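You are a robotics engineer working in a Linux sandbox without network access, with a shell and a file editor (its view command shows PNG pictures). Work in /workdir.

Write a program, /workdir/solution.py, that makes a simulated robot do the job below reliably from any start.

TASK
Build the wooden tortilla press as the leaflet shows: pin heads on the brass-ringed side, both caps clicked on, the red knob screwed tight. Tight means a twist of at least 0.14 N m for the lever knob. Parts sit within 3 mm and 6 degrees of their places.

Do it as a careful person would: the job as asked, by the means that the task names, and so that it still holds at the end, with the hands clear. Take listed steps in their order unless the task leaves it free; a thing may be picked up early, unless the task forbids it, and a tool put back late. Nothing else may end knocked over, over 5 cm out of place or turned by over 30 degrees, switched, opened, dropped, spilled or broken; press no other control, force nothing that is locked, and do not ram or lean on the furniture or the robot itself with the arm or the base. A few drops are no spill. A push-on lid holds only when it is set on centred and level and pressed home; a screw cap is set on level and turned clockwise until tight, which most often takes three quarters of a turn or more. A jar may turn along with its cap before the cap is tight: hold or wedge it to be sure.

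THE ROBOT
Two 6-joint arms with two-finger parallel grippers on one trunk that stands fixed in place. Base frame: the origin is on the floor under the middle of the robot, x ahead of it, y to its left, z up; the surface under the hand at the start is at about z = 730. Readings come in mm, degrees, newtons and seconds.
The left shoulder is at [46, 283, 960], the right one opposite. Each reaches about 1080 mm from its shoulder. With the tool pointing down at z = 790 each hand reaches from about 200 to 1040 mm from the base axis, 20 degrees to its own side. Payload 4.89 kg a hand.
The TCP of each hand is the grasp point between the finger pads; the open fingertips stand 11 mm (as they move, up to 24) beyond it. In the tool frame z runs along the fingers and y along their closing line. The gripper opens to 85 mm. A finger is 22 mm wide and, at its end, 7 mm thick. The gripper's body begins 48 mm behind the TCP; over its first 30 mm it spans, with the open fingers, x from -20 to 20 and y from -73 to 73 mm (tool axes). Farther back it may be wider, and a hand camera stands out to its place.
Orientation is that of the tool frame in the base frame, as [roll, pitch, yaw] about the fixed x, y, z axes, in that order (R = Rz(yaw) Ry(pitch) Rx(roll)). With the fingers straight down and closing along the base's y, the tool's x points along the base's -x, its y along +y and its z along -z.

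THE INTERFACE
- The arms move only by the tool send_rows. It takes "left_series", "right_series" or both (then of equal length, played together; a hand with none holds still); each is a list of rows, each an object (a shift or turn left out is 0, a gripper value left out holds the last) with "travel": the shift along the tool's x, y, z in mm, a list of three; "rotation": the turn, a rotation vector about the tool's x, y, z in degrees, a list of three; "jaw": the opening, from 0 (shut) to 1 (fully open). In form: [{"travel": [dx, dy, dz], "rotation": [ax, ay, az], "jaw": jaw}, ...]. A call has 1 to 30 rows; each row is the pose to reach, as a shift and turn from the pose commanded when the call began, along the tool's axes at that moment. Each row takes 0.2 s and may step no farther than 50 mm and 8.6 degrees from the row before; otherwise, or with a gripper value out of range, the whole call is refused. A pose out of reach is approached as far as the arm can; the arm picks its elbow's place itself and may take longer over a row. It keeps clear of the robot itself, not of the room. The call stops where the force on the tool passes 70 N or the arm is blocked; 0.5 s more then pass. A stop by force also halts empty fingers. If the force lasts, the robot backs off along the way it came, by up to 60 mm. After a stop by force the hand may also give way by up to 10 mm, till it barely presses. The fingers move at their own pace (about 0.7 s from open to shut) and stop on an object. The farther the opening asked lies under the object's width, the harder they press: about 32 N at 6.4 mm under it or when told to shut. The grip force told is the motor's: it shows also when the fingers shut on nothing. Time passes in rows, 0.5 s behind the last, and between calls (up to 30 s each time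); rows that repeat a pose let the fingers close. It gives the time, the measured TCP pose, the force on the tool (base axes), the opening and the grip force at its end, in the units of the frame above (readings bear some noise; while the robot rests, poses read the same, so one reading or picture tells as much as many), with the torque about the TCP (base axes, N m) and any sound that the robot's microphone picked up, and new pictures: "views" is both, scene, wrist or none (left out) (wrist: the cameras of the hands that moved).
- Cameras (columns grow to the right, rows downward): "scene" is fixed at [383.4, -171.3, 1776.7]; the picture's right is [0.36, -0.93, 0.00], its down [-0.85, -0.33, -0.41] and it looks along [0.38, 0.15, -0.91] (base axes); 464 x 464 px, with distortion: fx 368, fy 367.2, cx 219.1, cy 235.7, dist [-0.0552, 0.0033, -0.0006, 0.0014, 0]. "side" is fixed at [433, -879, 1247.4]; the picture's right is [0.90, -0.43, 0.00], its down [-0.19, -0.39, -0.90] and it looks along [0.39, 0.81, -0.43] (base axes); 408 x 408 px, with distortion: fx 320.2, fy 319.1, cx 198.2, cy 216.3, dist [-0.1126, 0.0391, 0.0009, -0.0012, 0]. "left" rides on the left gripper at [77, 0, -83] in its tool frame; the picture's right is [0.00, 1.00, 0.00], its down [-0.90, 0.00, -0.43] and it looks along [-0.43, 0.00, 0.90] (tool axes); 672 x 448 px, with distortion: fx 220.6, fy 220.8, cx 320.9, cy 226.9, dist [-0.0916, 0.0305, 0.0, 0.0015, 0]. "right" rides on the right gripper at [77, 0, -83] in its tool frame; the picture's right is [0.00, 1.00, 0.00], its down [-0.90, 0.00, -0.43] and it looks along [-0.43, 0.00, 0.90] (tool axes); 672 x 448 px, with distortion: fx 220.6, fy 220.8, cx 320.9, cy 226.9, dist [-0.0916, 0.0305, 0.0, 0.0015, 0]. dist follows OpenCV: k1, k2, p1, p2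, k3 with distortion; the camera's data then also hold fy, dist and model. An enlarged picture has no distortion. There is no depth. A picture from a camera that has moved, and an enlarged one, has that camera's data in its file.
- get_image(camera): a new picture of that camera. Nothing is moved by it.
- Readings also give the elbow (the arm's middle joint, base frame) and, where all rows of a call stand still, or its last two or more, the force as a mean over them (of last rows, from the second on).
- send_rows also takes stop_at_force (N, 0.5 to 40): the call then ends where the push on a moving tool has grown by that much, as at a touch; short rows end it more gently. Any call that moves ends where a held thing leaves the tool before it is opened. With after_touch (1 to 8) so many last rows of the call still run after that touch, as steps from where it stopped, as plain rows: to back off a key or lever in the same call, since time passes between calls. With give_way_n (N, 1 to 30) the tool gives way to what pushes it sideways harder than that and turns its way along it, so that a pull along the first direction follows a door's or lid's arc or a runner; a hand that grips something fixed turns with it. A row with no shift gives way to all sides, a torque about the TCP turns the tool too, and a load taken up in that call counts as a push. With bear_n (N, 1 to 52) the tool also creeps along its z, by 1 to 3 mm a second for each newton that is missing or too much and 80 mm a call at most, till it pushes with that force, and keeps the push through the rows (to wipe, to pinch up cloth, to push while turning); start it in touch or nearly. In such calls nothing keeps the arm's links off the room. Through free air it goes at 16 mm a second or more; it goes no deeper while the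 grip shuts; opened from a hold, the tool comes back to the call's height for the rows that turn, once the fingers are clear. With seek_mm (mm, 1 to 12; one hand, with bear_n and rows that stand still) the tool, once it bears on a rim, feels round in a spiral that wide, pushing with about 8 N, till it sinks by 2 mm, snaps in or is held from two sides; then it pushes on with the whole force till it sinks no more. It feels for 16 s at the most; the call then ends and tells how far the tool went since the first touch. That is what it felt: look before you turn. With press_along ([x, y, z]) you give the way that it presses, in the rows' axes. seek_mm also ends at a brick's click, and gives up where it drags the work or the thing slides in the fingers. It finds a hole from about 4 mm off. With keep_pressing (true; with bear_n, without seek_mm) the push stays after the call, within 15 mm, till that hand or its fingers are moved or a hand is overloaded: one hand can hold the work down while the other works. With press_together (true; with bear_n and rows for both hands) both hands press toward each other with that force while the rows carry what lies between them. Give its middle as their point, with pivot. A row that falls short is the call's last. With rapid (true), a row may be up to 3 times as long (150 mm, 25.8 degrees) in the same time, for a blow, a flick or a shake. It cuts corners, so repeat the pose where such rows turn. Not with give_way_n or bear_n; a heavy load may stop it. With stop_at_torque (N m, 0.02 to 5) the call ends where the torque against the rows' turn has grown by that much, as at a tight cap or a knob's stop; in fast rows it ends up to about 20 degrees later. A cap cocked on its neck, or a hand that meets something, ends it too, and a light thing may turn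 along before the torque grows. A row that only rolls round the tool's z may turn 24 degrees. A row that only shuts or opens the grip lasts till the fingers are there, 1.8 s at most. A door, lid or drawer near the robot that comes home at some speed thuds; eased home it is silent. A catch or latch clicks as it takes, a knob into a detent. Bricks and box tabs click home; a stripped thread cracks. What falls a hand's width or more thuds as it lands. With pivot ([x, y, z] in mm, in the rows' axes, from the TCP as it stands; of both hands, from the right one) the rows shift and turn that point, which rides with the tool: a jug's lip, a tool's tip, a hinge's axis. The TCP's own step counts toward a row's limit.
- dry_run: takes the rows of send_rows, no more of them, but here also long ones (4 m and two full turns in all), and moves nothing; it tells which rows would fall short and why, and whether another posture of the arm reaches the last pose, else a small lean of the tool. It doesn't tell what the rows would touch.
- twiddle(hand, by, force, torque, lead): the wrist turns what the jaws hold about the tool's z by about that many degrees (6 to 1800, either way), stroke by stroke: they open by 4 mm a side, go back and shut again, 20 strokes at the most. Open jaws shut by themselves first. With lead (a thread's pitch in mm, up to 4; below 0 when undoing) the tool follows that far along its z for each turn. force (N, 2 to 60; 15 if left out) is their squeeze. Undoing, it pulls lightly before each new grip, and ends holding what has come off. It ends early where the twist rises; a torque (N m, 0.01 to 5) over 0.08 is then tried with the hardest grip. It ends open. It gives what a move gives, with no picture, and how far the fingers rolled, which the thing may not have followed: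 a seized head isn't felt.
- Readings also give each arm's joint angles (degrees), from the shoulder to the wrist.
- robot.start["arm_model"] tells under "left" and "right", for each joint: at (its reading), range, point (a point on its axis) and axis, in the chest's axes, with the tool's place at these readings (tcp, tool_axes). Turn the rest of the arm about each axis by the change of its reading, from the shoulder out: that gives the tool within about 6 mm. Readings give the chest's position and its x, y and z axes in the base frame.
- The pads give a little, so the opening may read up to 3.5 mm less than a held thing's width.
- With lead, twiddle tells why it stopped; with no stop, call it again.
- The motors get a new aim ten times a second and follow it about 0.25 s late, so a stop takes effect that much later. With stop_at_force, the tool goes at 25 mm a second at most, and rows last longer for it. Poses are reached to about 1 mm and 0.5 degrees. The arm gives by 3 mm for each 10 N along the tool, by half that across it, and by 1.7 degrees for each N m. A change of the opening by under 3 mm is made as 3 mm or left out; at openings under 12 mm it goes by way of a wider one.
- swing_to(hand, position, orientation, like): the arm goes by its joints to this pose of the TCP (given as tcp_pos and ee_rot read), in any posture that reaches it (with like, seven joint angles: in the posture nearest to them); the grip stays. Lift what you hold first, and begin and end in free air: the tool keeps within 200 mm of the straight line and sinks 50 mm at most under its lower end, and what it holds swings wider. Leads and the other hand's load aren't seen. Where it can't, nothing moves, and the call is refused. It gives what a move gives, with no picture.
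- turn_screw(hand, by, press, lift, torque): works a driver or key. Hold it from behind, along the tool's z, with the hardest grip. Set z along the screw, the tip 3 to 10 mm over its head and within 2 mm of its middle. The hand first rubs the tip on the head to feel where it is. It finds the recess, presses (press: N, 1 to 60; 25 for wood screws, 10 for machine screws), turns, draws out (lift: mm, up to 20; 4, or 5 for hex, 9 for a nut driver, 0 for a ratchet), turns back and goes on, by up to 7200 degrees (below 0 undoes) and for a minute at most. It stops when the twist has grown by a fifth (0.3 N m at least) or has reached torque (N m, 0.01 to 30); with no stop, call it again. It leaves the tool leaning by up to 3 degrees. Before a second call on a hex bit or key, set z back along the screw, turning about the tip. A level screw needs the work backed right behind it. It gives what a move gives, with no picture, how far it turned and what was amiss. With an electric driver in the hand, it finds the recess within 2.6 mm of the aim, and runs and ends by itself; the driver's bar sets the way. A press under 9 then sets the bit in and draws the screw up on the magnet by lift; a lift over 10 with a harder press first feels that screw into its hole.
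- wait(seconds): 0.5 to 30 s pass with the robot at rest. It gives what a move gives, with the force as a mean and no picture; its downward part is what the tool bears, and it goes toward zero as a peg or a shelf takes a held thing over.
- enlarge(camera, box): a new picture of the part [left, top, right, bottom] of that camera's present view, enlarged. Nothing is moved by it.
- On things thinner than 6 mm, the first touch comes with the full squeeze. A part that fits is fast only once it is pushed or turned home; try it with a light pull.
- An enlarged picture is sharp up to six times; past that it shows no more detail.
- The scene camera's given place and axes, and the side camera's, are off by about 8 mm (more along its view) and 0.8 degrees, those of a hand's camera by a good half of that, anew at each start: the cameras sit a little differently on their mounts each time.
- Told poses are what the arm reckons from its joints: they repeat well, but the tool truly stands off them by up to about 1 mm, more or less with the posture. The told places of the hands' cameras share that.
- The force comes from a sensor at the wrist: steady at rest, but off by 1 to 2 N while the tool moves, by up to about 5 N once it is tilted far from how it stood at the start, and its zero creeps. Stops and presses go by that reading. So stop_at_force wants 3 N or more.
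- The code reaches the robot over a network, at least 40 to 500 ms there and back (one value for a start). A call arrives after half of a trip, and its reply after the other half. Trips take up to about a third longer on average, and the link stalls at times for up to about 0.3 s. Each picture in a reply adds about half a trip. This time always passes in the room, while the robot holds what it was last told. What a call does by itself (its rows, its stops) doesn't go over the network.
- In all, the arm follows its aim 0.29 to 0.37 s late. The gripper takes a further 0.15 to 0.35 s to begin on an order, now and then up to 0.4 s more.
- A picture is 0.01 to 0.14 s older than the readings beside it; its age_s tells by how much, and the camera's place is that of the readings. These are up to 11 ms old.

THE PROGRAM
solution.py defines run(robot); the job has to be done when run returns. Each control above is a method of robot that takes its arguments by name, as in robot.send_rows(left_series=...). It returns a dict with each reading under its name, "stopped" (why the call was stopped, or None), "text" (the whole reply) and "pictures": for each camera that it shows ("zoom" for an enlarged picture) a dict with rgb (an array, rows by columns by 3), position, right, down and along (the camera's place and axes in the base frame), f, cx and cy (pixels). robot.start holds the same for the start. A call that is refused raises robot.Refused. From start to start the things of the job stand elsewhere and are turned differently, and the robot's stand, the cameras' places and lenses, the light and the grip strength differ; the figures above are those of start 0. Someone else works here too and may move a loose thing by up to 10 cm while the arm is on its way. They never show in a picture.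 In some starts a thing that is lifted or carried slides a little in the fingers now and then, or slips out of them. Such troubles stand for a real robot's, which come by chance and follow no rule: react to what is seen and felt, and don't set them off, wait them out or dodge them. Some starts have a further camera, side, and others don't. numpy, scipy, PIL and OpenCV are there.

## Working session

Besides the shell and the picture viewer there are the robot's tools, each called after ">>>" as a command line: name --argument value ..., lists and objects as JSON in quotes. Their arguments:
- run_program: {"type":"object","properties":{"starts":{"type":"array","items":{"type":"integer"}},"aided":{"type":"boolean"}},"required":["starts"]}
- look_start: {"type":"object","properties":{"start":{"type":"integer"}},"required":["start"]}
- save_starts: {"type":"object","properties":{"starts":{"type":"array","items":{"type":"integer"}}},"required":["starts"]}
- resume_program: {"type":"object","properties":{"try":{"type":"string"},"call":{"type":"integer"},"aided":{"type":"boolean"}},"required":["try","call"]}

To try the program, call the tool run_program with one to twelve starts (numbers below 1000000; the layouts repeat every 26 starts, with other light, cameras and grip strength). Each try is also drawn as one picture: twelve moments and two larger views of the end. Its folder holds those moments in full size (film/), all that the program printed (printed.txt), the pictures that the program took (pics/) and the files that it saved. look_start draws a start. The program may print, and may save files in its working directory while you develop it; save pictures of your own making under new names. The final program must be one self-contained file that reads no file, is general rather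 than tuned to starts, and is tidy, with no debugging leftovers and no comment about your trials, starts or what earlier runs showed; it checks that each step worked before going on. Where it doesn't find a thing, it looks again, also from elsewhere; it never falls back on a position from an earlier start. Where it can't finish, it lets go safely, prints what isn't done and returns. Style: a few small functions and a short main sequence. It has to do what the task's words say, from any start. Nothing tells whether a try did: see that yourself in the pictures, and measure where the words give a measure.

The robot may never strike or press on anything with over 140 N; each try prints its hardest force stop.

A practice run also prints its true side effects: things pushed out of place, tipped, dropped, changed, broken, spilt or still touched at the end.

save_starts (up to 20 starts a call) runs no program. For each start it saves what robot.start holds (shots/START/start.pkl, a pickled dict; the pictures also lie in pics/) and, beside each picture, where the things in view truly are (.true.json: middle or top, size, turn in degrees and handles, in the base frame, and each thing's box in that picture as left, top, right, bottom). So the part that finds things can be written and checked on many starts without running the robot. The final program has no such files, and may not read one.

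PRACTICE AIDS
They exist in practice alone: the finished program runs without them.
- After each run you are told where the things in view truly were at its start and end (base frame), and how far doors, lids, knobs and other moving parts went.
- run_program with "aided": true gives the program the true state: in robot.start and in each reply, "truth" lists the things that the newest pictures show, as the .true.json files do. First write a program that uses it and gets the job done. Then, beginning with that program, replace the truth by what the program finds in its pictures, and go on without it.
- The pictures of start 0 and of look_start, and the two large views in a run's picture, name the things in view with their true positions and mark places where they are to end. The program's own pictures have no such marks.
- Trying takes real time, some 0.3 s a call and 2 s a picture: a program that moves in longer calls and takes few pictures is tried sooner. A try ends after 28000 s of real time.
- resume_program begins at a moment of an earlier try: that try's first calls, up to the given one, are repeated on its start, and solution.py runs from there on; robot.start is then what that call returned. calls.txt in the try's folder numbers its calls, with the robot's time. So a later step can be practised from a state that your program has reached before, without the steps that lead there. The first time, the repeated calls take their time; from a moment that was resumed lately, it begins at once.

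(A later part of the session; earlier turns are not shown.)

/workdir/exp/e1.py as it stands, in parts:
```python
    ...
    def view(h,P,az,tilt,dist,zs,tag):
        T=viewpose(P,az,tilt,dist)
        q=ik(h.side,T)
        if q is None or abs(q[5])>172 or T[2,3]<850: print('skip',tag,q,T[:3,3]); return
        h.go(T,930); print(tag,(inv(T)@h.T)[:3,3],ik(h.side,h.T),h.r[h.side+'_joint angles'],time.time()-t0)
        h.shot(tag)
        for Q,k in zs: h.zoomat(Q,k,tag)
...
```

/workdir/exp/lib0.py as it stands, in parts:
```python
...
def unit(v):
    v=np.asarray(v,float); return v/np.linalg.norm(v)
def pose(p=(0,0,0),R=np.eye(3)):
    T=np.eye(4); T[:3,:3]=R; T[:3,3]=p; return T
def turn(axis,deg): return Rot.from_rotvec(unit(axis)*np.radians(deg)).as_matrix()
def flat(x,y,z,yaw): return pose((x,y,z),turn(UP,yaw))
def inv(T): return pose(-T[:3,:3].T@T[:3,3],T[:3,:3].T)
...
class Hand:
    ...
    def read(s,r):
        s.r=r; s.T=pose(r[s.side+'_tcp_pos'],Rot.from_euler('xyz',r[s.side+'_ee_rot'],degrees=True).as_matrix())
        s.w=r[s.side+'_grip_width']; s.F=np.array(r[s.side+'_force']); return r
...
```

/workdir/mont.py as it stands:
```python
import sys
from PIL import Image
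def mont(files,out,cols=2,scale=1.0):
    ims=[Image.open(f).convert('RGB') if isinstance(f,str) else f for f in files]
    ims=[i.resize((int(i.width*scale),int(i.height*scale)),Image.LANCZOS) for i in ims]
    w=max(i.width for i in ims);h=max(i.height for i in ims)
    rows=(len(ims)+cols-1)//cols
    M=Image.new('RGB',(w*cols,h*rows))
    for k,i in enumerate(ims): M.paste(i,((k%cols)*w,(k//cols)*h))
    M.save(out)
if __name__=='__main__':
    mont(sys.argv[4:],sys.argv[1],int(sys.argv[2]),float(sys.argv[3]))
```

```bash
cd /workdir; ls runs/003_start0; python3 - <<'EOF'
import pickle
from mont import mont
from PIL import Image
log=pickle.load(open('runs/003_start0/log.pkl','rb'))
print([(i,l['tag'],round(l['f'])) for i,l in enumerate(log)])
mont([Image.fromarray(log[i]['rgb']) for i in (0,1,2,3,5,6)],'v/a.png',2)
EOF
```

```text
calls.txt
film
film.png
log.pkl
pics
printed.txt
solution.py
[(0, 'baseL', 221), (1, 'baseL', 412), (2, 'baseL', 1047), (3, 'baseL', 1066), (4, 'baseL2', 221), (5, 'baseL2', 412), (6, 'baseL2', 1020), (7, 'baseL2', 1086), (8, 'lid', 221), (9, 'lid', 478), (10, 'lid', 1263), (11, 'lid', 221), (12, 'lid', 478), (13, 'lid', 1239), (14, 'lid', 221), (15, 'lid', 479), (16, 'lid', 1230), (17, 'pin', 221), (18, 'pin', 1300), (19, 'pin', 1265), (20, 'pin', 221), (21, 'pin', 1300), (22, 'pin', 1266), (23, 'pin', 221), (24, 'pin', 1305), (25, 'pin', 1298), (26, 'baseR', 221), (27, 'baseR', 412), (28, 'baseR', 1059), (29, 'baseR', 1056), (30, 'baseR2', 221), (31, 'baseR2', 412), (32, 'baseR2', 1042), (33, 'baseR2', 1079), (34, 'lever', 221), (35, 'lever', 348), (36, 'lever', 1244), (37, 'lever', 1242), (38, 'lever', 1308), (39, 'lever', 1298), (40, 'lever', 221), (41, 'lever', 349), (42, 'lever', 1294), (43, 'lever', 1186), (44, 'lever', 1254), (45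, 'lever', 1182), (46, 'lever', 221), (47, 'lever', 350), (48, 'lever', 1294), (49, 'lever', 1184), (50, 'lever', 1278), (51, 'lever', 1209), (52, 'lever', 221), (53, 'lever', 350), (54, 'lever', 1267), (55, 'lever', 1217), (56, 'lever', 1191), (57, 'lever', 1174)]
```

View /workdir/v/a.png

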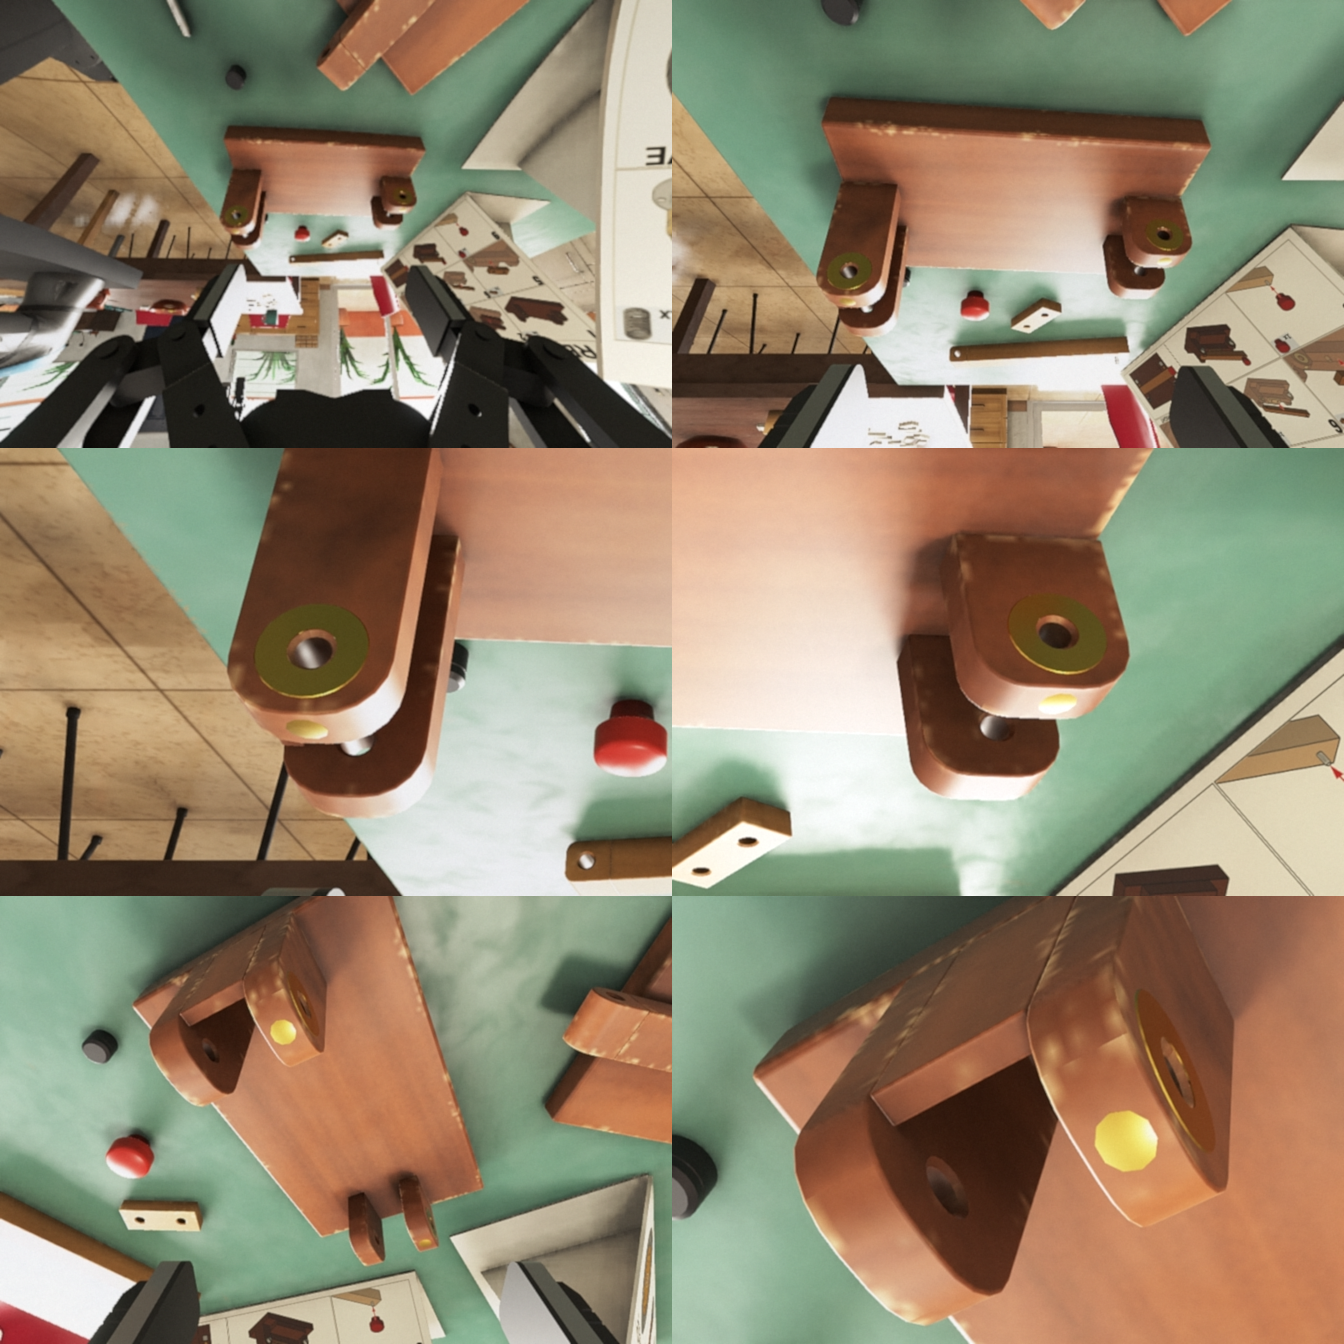

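```bash
cd /workdir; python3 - <<'EOF'
import pickle
from mont import mont
from PIL import Image
log=pickle.load(open('runs/003_start0/log.pkl','rb'))
mont([Image.fromarray(log[i]['rgb']) for i in (9,10,15,24,21,25,36,37,49,38,39,28)],'v/a.png',3,0.9)
EOF
```

```text
(no output)
```

View /workdir/v/a.png

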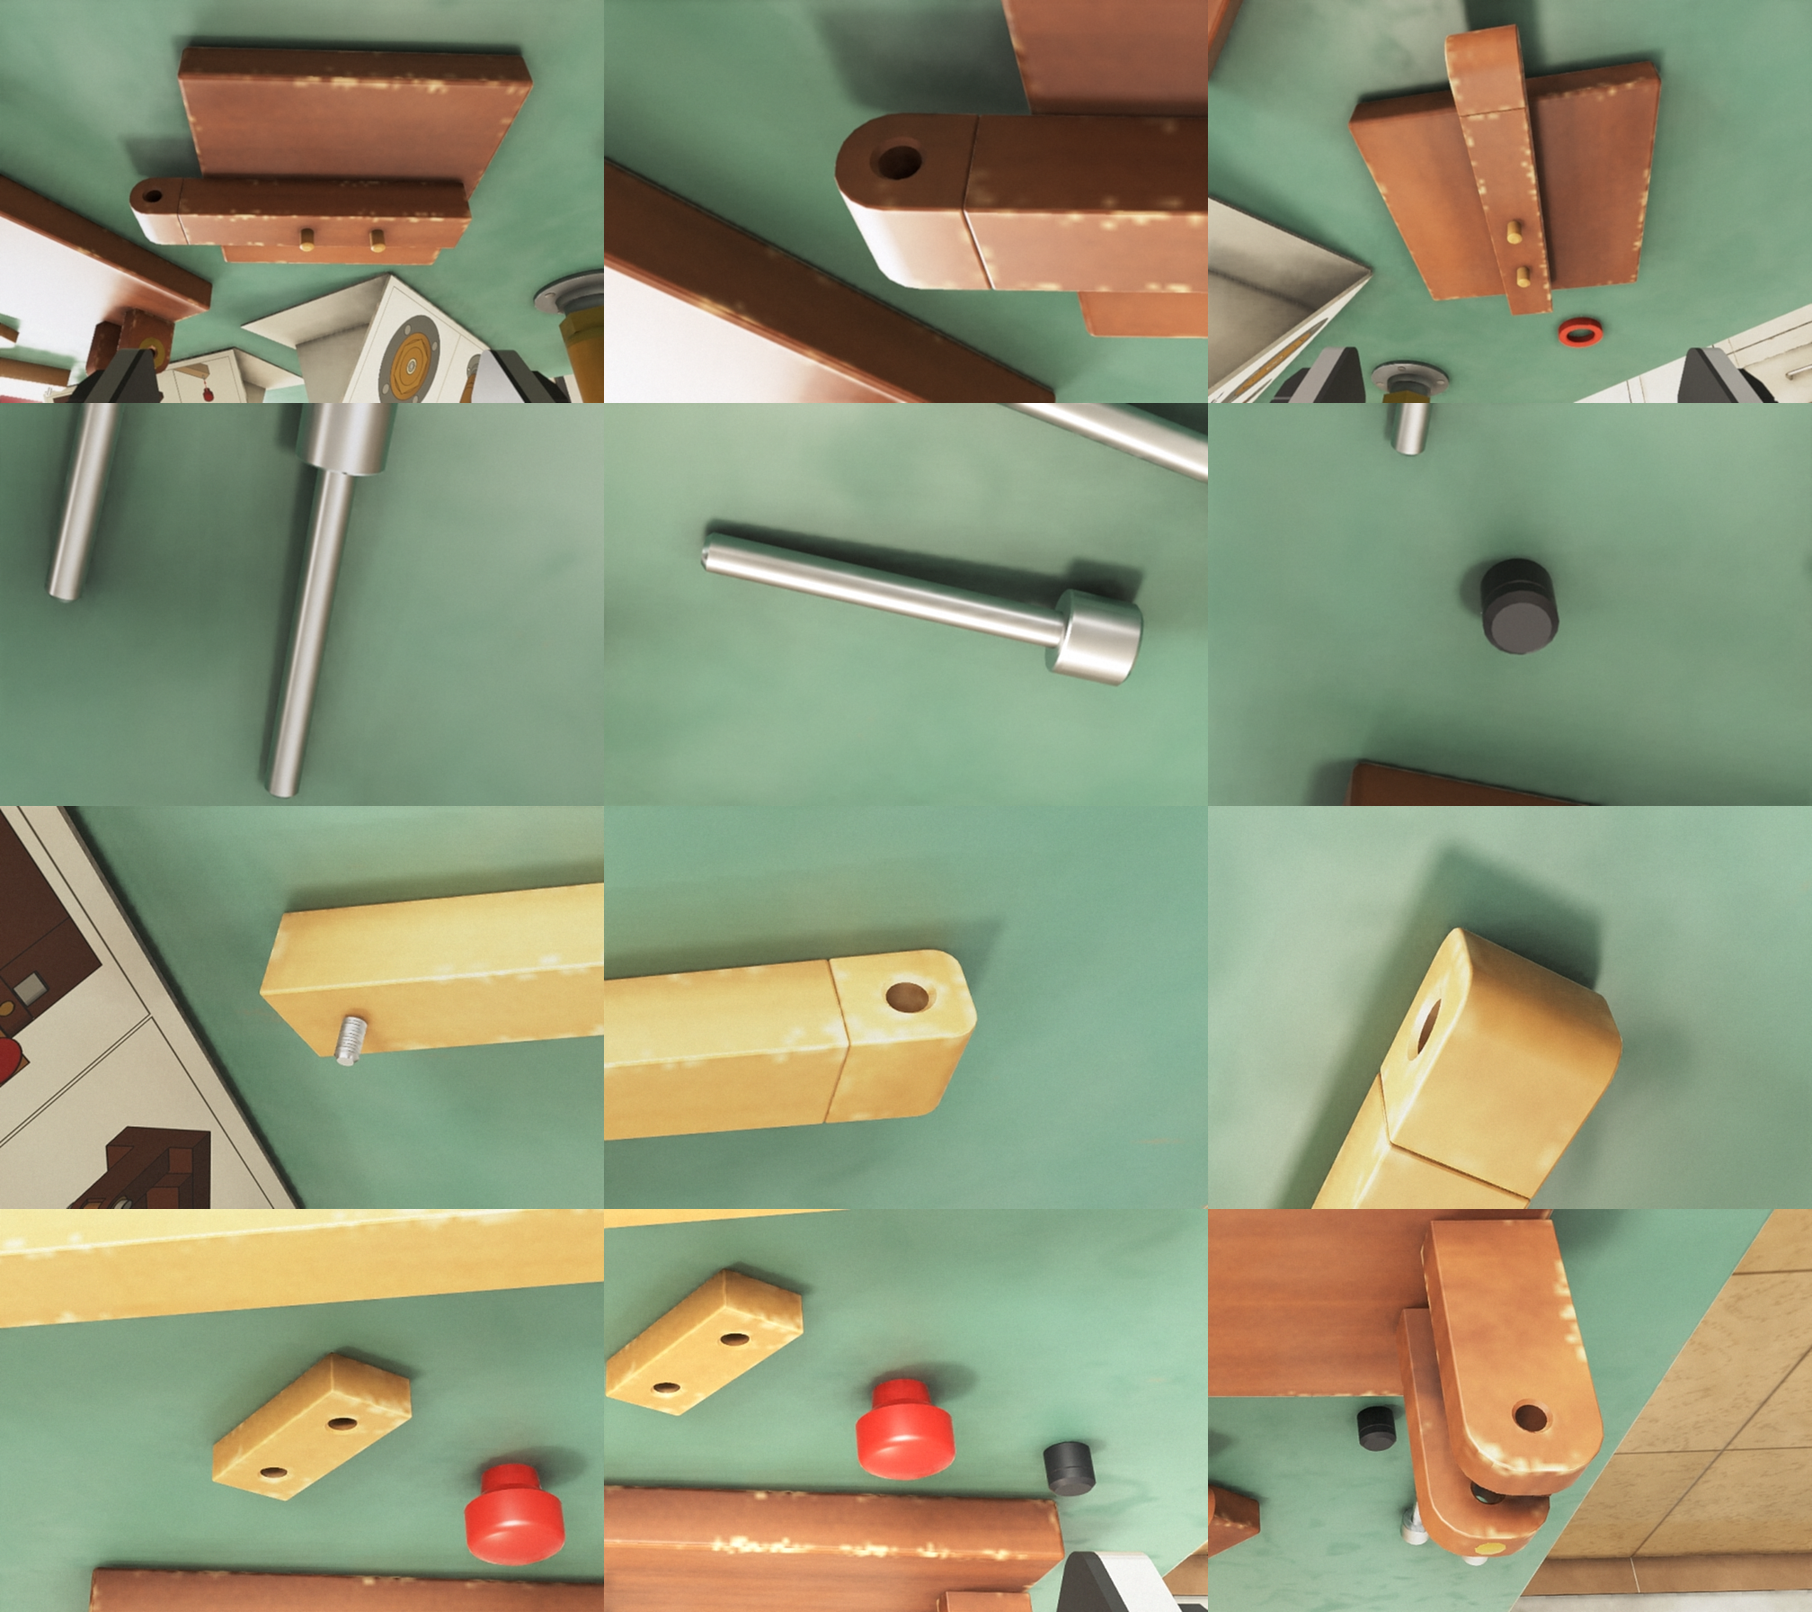

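```bash
cd /workdir; cat > exp/fit0.py <<'EOF'
from scipy.spatial import ConvexHull
from scipy.ndimage import map_coordinates, gaussian_filter1d
def apply(T,P): return P@T[:3,:3].T+T[:3,3]
def nudge(v): return pose(v[:3],Rot.from_rotvec(np.radians(v[3:])).as_matrix())
class Solid:
    def __init__(s,pts):
        pts=np.array(pts,float); h=ConvexHull(pts); s.pts=pts
        s.planes=np.unique(h.equations.round(6),axis=0); E=[]
        for i,nb in enumerate(h.neighbors):
            for k,j in enumerate(nb):
                n1,n2=h.equations[i,:3],h.equations[j,:3]
                if j>i and n1@n2<.99999: E.append([*pts[np.delete(h.simplices[i],k)],n1,n2])
        s.edges=np.array(E)
def box(x,y,z): return Solid([(a,b,c) for a in x for b in y for c in z])
def lathe(profile,centre=(0,0,0),n=24):
    a=np.arange(n)*2*np.pi/n
    return Solid(np.vstack([np.c_[r*np.cos(a),r*np.sin(a),np.full(n,z)] for r,z in profile])+centre)
def slab(x,y,z,radii):
    "radii: corners (y0z0,y1z0,y1z1,y0z1)"
    P=[]
    for k,r in enumerate(radii):
        cy=y[0]+r if k in(0,3) else y[1]-r; cz=z[0]+r if k<2 else z[1]-r
        P+=[(cy+r*np.cos(a),cz+r*np.sin(a)) for a in np.radians(180+90*k+np.linspace(0,90,7 if r else 1))]
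    return Solid([(a,*p) for a in x for p in P])
def circle(c,n,r,N=24):
    n=np.array(n,float); u=unit(np.cross(n,(0,1,0))); v=np.cross(n,u); a=np.arange(N+1)*2*np.pi/N
    P=np.array(c)+r*(np.outer(np.cos(a),u)+np.outer(np.sin(a),v))
    return np.array([[P[i],P[i+1],n,n] for i in range(N)])
class Model:
    def __init__(s,solids,marks=()):
        s.solids=solids; s.edges=np.vstack([b.edges for b in solids]+list(marks))
        d=(s.edges[:,2]*s.edges[:,3]).sum(1); s.sharp=(d<.8)|(d>.99999)
    def outline(s,eye,step):
        a,b,n1,n2=s.edges.transpose(1,0,2); v=eye-a; v/=np.linalg.norm(v,axis=1)[:,None]
        f1,f2=(v*n1).sum(1),(v*n2).sum(1)
        sil=f1*f2<0; use=sil|(s.sharp&(np.minimum(f1,f2)>.12))
        L=np.linalg.norm(b-a,axis=1); n=np.ceil(L/step).astype(int)*use
        i=np.repeat(np.arange(len(n)),n); t=(np.arange(len(i))-np.repeat(np.cumsum(n)-n,n)+.5)/n[i]
        return a[i]+(b-a)[i]*t[:,None],((b-a)/L[:,None])[i],(L[i]/n[i]/step)*np.where(sil[i],1,.7),i,t
    def hides(s,eye,P):
        D=eye-P; dist=np.linalg.norm(D,axis=1); D/=dist[:,None]; out=np.zeros(len(P),bool)
        for b in s.solids:
            h=P@b.planes[:,:3].T+b.planes[:,3]+.05; d=D@b.planes[:,:3].T; d[np.abs(d)<1e-9]=1e-9; t=-h/d
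            out|=np.maximum(np.where(d<0,t,-1e9).max(1),.2)<np.minimum(np.where(d>0,t,1e9).min(1),dist)
        return out
class View:
    def __init__(s,p):
        s.p=p; s.rgb=p['rgb']; s.f=np.array([p['f'],p.get('fy',p['f'])]); s.c=np.array([p['cx'],p['cy']]); s.dist=np.array(p.get('dist',[0]*5),float)
        s.told=pose(p['position'],Rot.from_matrix(np.c_[p['right'],p['down'],p['along']]).as_matrix()); s.T=s.told
        g=np.log(cv2.GaussianBlur(s.rgb.astype(np.float32),(0,0),.7)+25); m=g.mean(2,keepdims=True); s.feat=(g-m)*2+m*.7
    def project(s,P,T=None):
        C=apply(inv(s.T if T is None else T),P); z=np.maximum(C[:,2],1); x,y=C[:,0]/z,C[:,1]/z; r2=np.minimum(x*x+y*y,9)
        k1,k2,p1,p2,_=s.dist; k=1+k1*r2+k2*r2*r2
        return np.c_[x*k+2*p1*x*y+p2*(r2+2*x*x),y*k+p1*(r2+2*y*y)+2*p2*x*y]*s.f+s.c
    def match(s,uv,nrm,sigma):
        R=int(np.ceil(2.5*sigma))+2; o=np.arange(-R,R+.1,.5 if sigma<4 else 1.); tan=nrm[:,::-1]*(1,-1)
        prof=0
        for t in(-2,0,2):
            Q=(uv[:,None]+o[None,:,None]*nrm[:,None]+t*tan[:,None]).astype(np.float32)
            prof=prof+cv2.remap(s.feat,Q[...,0],Q[...,1],cv2.INTER_LINEAR,borderMode=cv2.BORDER_REPLICATE)/3
        g=np.linalg.norm(gaussian_filter1d(prof,max(1,sigma/6),axis=1,order=1),axis=2)/(o[1]-o[0])
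        pk=(g[:,1:-1]>g[:,:-2])&(g[:,1:-1]>=g[:,2:]); sc=pk*(g/(g+.06))[:,1:-1]**2*np.exp(-o[1:-1]**2/2/sigma**2)
        j=sc.argmax(1)+1; i=np.arange(len(j)); a,b,c=g[i,j-1],g[i,j],g[i,j+1]
        return o[j]+np.clip((a-c)/(2*(a-2*b+c)-1e-9),-1,1)*(o[1]-o[0]),np.sqrt(sc.max(1))
    def edges(s,model,T,sigma_mm,others=(),px=7):
        eye=inv(T)@s.T[:,3]; eye=eye[:3]
        scale=s.f[0]/np.linalg.norm(model.edges[:,0].mean(0)-eye)
        P,D,w,ei,et=model.outline(eye,px/scale); W=apply(T,P); uv=s.project(W)
        ok=(uv>3).all(1)&(uv<np.array(s.rgb.shape[1::-1])-4).all(1)
        ok[ok]=~model.hides(eye,P[ok])
        for m,To in others: ok[ok]=~m.hides((inv(To)@s.T[:,3])[:3],apply(inv(To),W[ok]))
        P,D,w,uv,ei,et=P[ok],D[ok],w[ok],uv[ok],ei[ok],et[ok]
        if len(P)<3: return None
        t=s.project(apply(T,P+D*.1))-uv; L=np.linalg.norm(t,axis=1)+1e-9; nrm=t[:,::-1]*(1,-1)/L[:,None]
        w=w*np.minimum(1,L/.1/scale)
        off,q=s.match(uv,nrm,max(1.,sigma_mm*scale))
        return dict(P=P,n=nrm,uv=uv+off[:,None]*nrm,w=w*q,w0=w,ei=ei,et=et,scale=scale,uv0=uv)
def draw(view,items,scale=1):
    im=cv2.resize(view.rgb,None,fx=scale,fy=scale,interpolation=cv2.INTER_CUBIC)
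    for m,T in items:
        e=view.edges(m,T,1,[o for o in items if o[0] is not m],px=5)
        if e:
            for u in e['uv0']: cv2.circle(im,tuple(int(v) for v in ((u+.5)*scale-.5)*16),12,(0,0,255),-1,cv2.LINE_AA,4)
    return im
EOF
cat > exp/models0.py <<'EOF'
D=dict(pt=24,gap=16,out=32,ty0=-123,ty1=-83,ttop=120.3,ly0=85,ly1=125,ltop=78,cr=14,tay=-103,taz=100,lay=105,laz=58,ring=13,hole=5,
  lp0=-99,lp1=65,lpt=20,lr0=-99,lrt=48,lhy=85,lhz=34,peg0=-10,peg1=-50,pegr=4,lw=15,lpw=80,lend=99,ltr=13,
  vh=26,vhy=-121,vhz=13,vr=7,sy=120,sr=3,vw=15,vl=134,
  bh=20,br=4.5,bw=15,bl=36,bt=14,
  hl=16,hr=9,sh=4,pl=75,kr=17,ks=10,kz=12,kz2=26,capr=9)
def models(d):
    class o: pass
    o.__dict__; d=type('d',(),d); M={}
    S=[box((-80,80),(-125,125),(0,d.pt))]; K=[]
    for s in(-1,1):
        S+=[slab((s*d.gap,s*d.out),(d.ty0,d.ty1),(d.pt,d.ttop),(0,0,d.cr,d.cr)),slab((s*d.gap,s*d.out),(d.ly0,d.ly1),(d.pt,d.ltop),(0,0,d.cr,d.cr))]
        for y,z in((d.tay,d.taz),(d.lay,d.laz)):
            K+=[circle((s*d.out,y,z),(s,0,0),d.hole),circle((s*d.gap,y,z),(-s,0,0),d.hole)]
    K+=[circle((-d.out-.3,y,z),(-1,0,0),d.ring) for y,z in((d.tay,d.taz),(d.lay,d.laz))]
    M['base']=Model(S,K)
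    M['lid']=Model([box((-d.lpw,d.lpw),(d.lp0,d.lp1),(0,d.lpt)),slab((-d.lw,d.lw),(d.lr0,d.lend),(d.lpt,d.lrt),(0,d.ltr,d.ltr,0))]+[lathe([(d.pegr,d.lrt),(d.pegr,58),(d.pegr-1,59)],(0,y,0)) for y in(d.peg0,d.peg1)],[circle((s*d.lw,d.lhy,d.lhz),(s,0,0),d.hole) for s in(-1,1)])
    M['lever']=Model([slab((-d.vw,d.vw),(-d.vl,d.vl),(0,d.vh),(d.vr,0,0,d.vr)),lathe([(d.sr,d.vh),(d.sr,38)],(0,d.sy,0))],[circle((s*d.vw,d.vhy,d.vhz),(s,0,0),d.hole) for s in(-1,1)])
    M['block']=Model([box((-d.bw,d.bw),(-d.bl,d.bl),(0,d.bt))],[circle((0,s*d.bh,d.bt),(0,0,1),d.br) for s in(-1,1)])
    M['pin']=Model([lathe([(d.hr,0),(d.hr,d.hl)]),lathe([(d.sh,0),(d.sh,1.5-d.pl),(d.sh-1.5,-d.pl)])])
    M['knob']=Model([lathe([(d.ks,0),(d.ks,d.kz)]),lathe([(d.kr,d.kz),(d.kr,d.kz2),(d.kr-2,29),(d.kr-7,31)])])
    M['cap']=Model([lathe([(d.capr,0),(d.capr,15),(7,17)])])
    return M
EOF
cat > exp/f1.py <<'EOF'
for f in('lib0','fit0','models0'): exec(open(f'/workdir/exp/{f}.py').read())
from mont import mont
from PIL import Image
log=pickle.load(open('runs/003_start0/log.pkl','rb')); V=[View(l) for l in log]
M=models(D)
def pinpose(x,y,yaw): return flat(x,y,737,yaw)@pose((0,0,0),turn((1,0,0),-86))@pose((0,0,29.5))
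P=dict(base=flat(831,-42,730,-94),lid=flat(900,192,730,139),block=flat(863,-262,730,148),lever=flat(873,-376,730,-82),knob=flat(789,-217,730,0),cap=flat(743,105,730,0),pin=pinpose(709,185,14))
it=[(M[k],P[k]) for k in P]
mont([Image.fromarray(draw(V[i],it)) for i in (1,5,27,9,15,21,35,38,41)],'v/a.png',3,0.9)
EOF
PYTHONPATH=. python3 exp/f1.py
```

```text
Traceback (most recent call last):
  File "/workdir/exp/f1.py", line 1, in <module>
    for f in('lib0','fit0','models0'): exec(open(f'/workdir/exp/{f}.py').read())
                                       ~~~~^^^^^^^^^^^^^^^^^^^^^^^^^^^^^^^^^^^^^
  File "<string>", line 1, in <module>
ModuleNotFoundError: No module named 'cv2'
```

View /workdir/v/a.png

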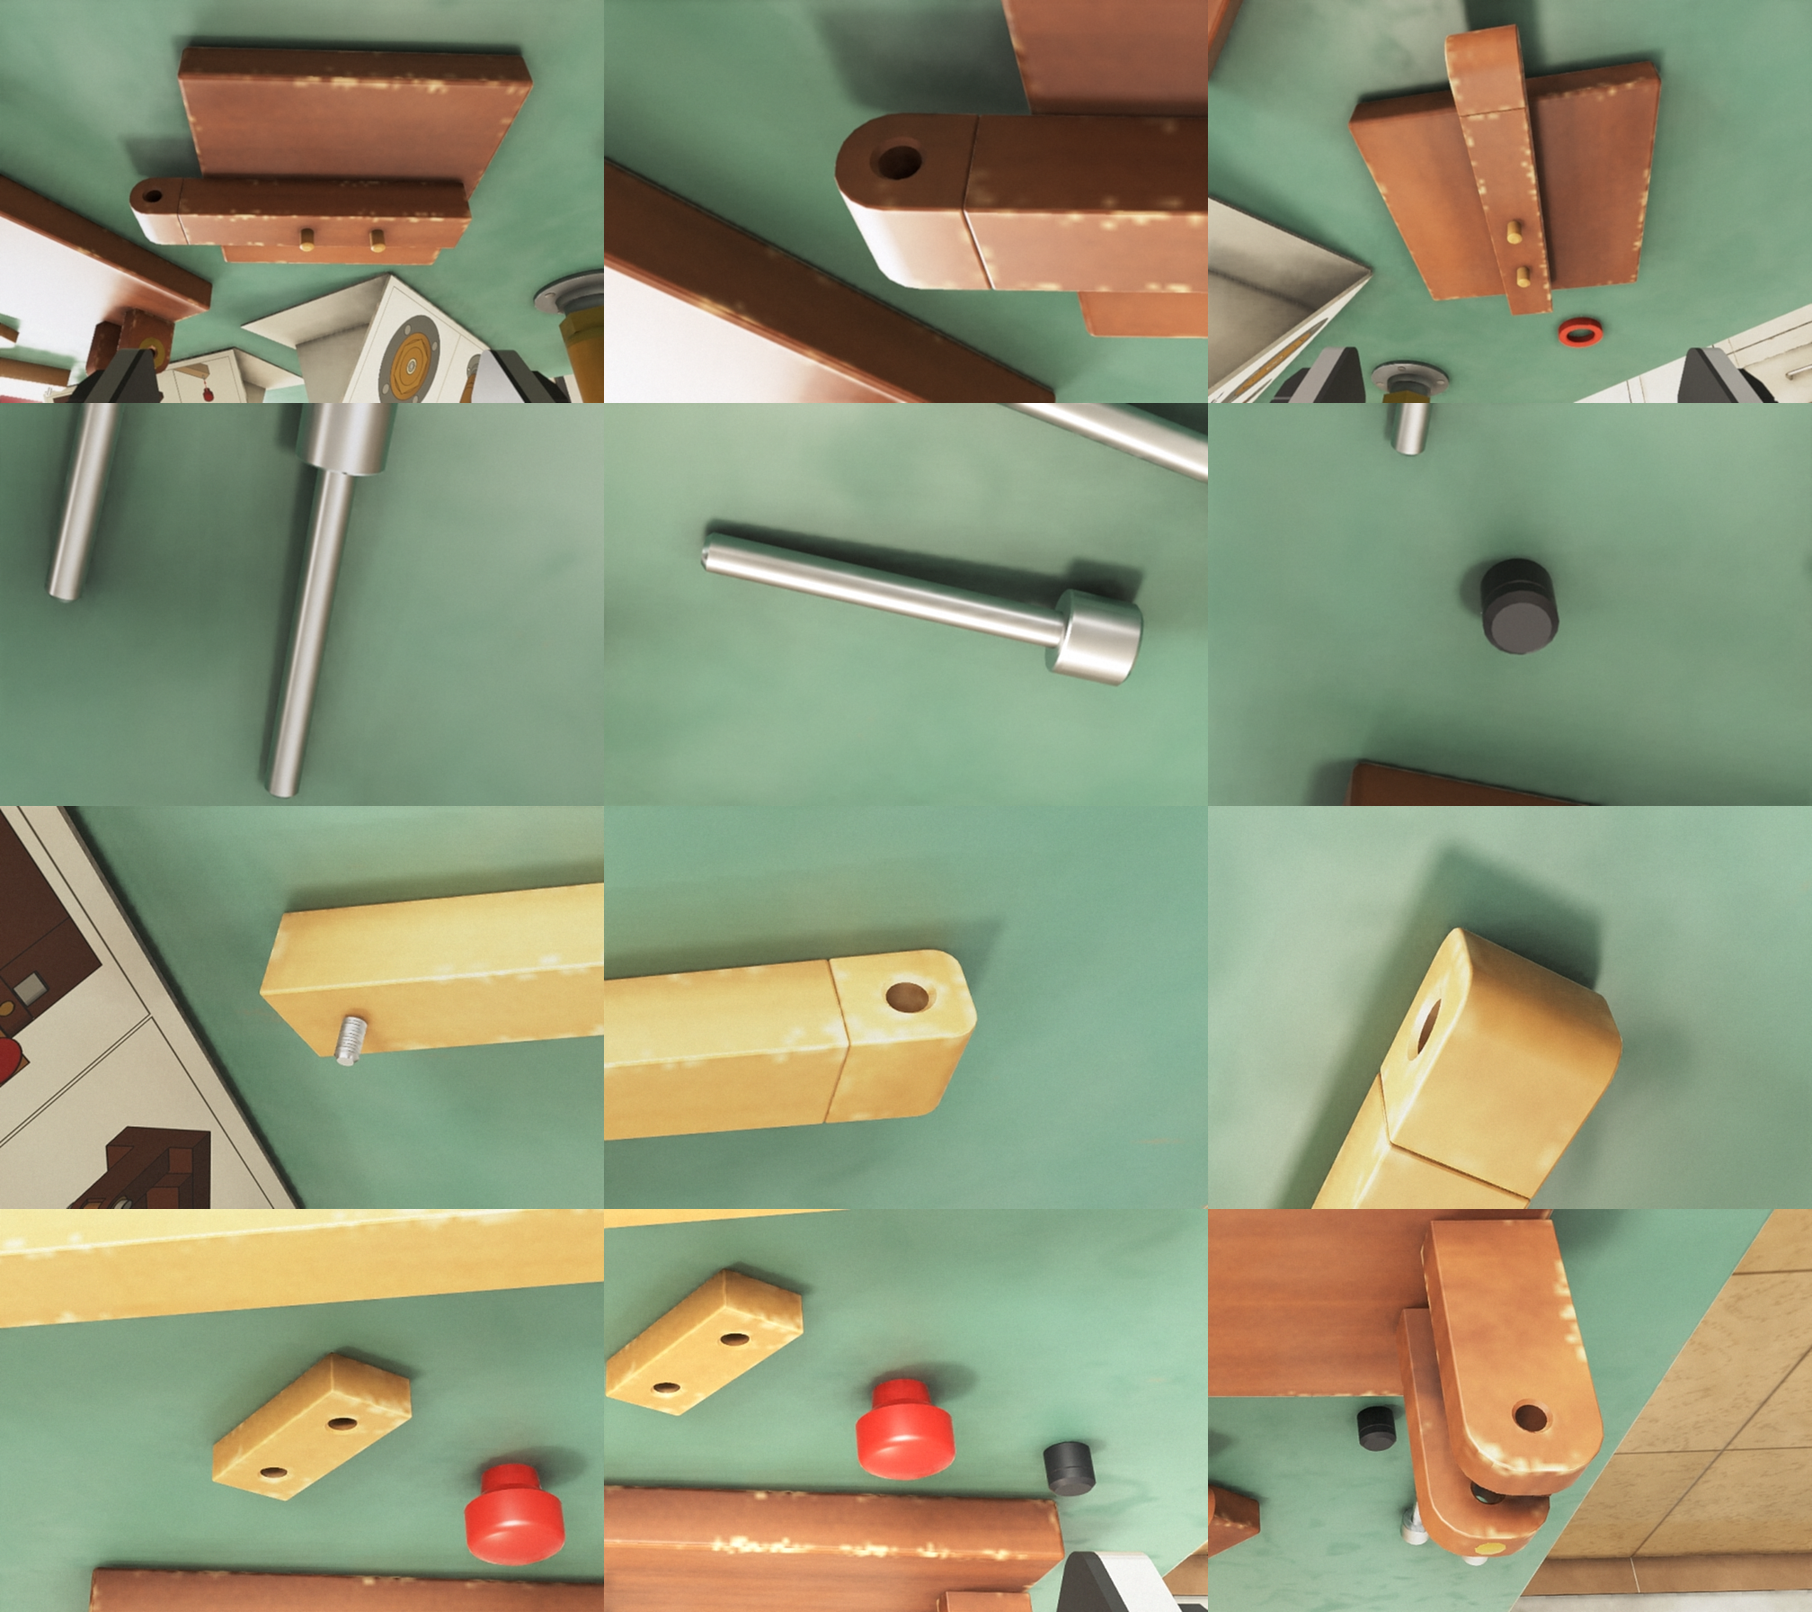

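```bash
cd /workdir; cp mont.py exp/; python3 exp/f1.py && echo ok
```

```text
ok
```

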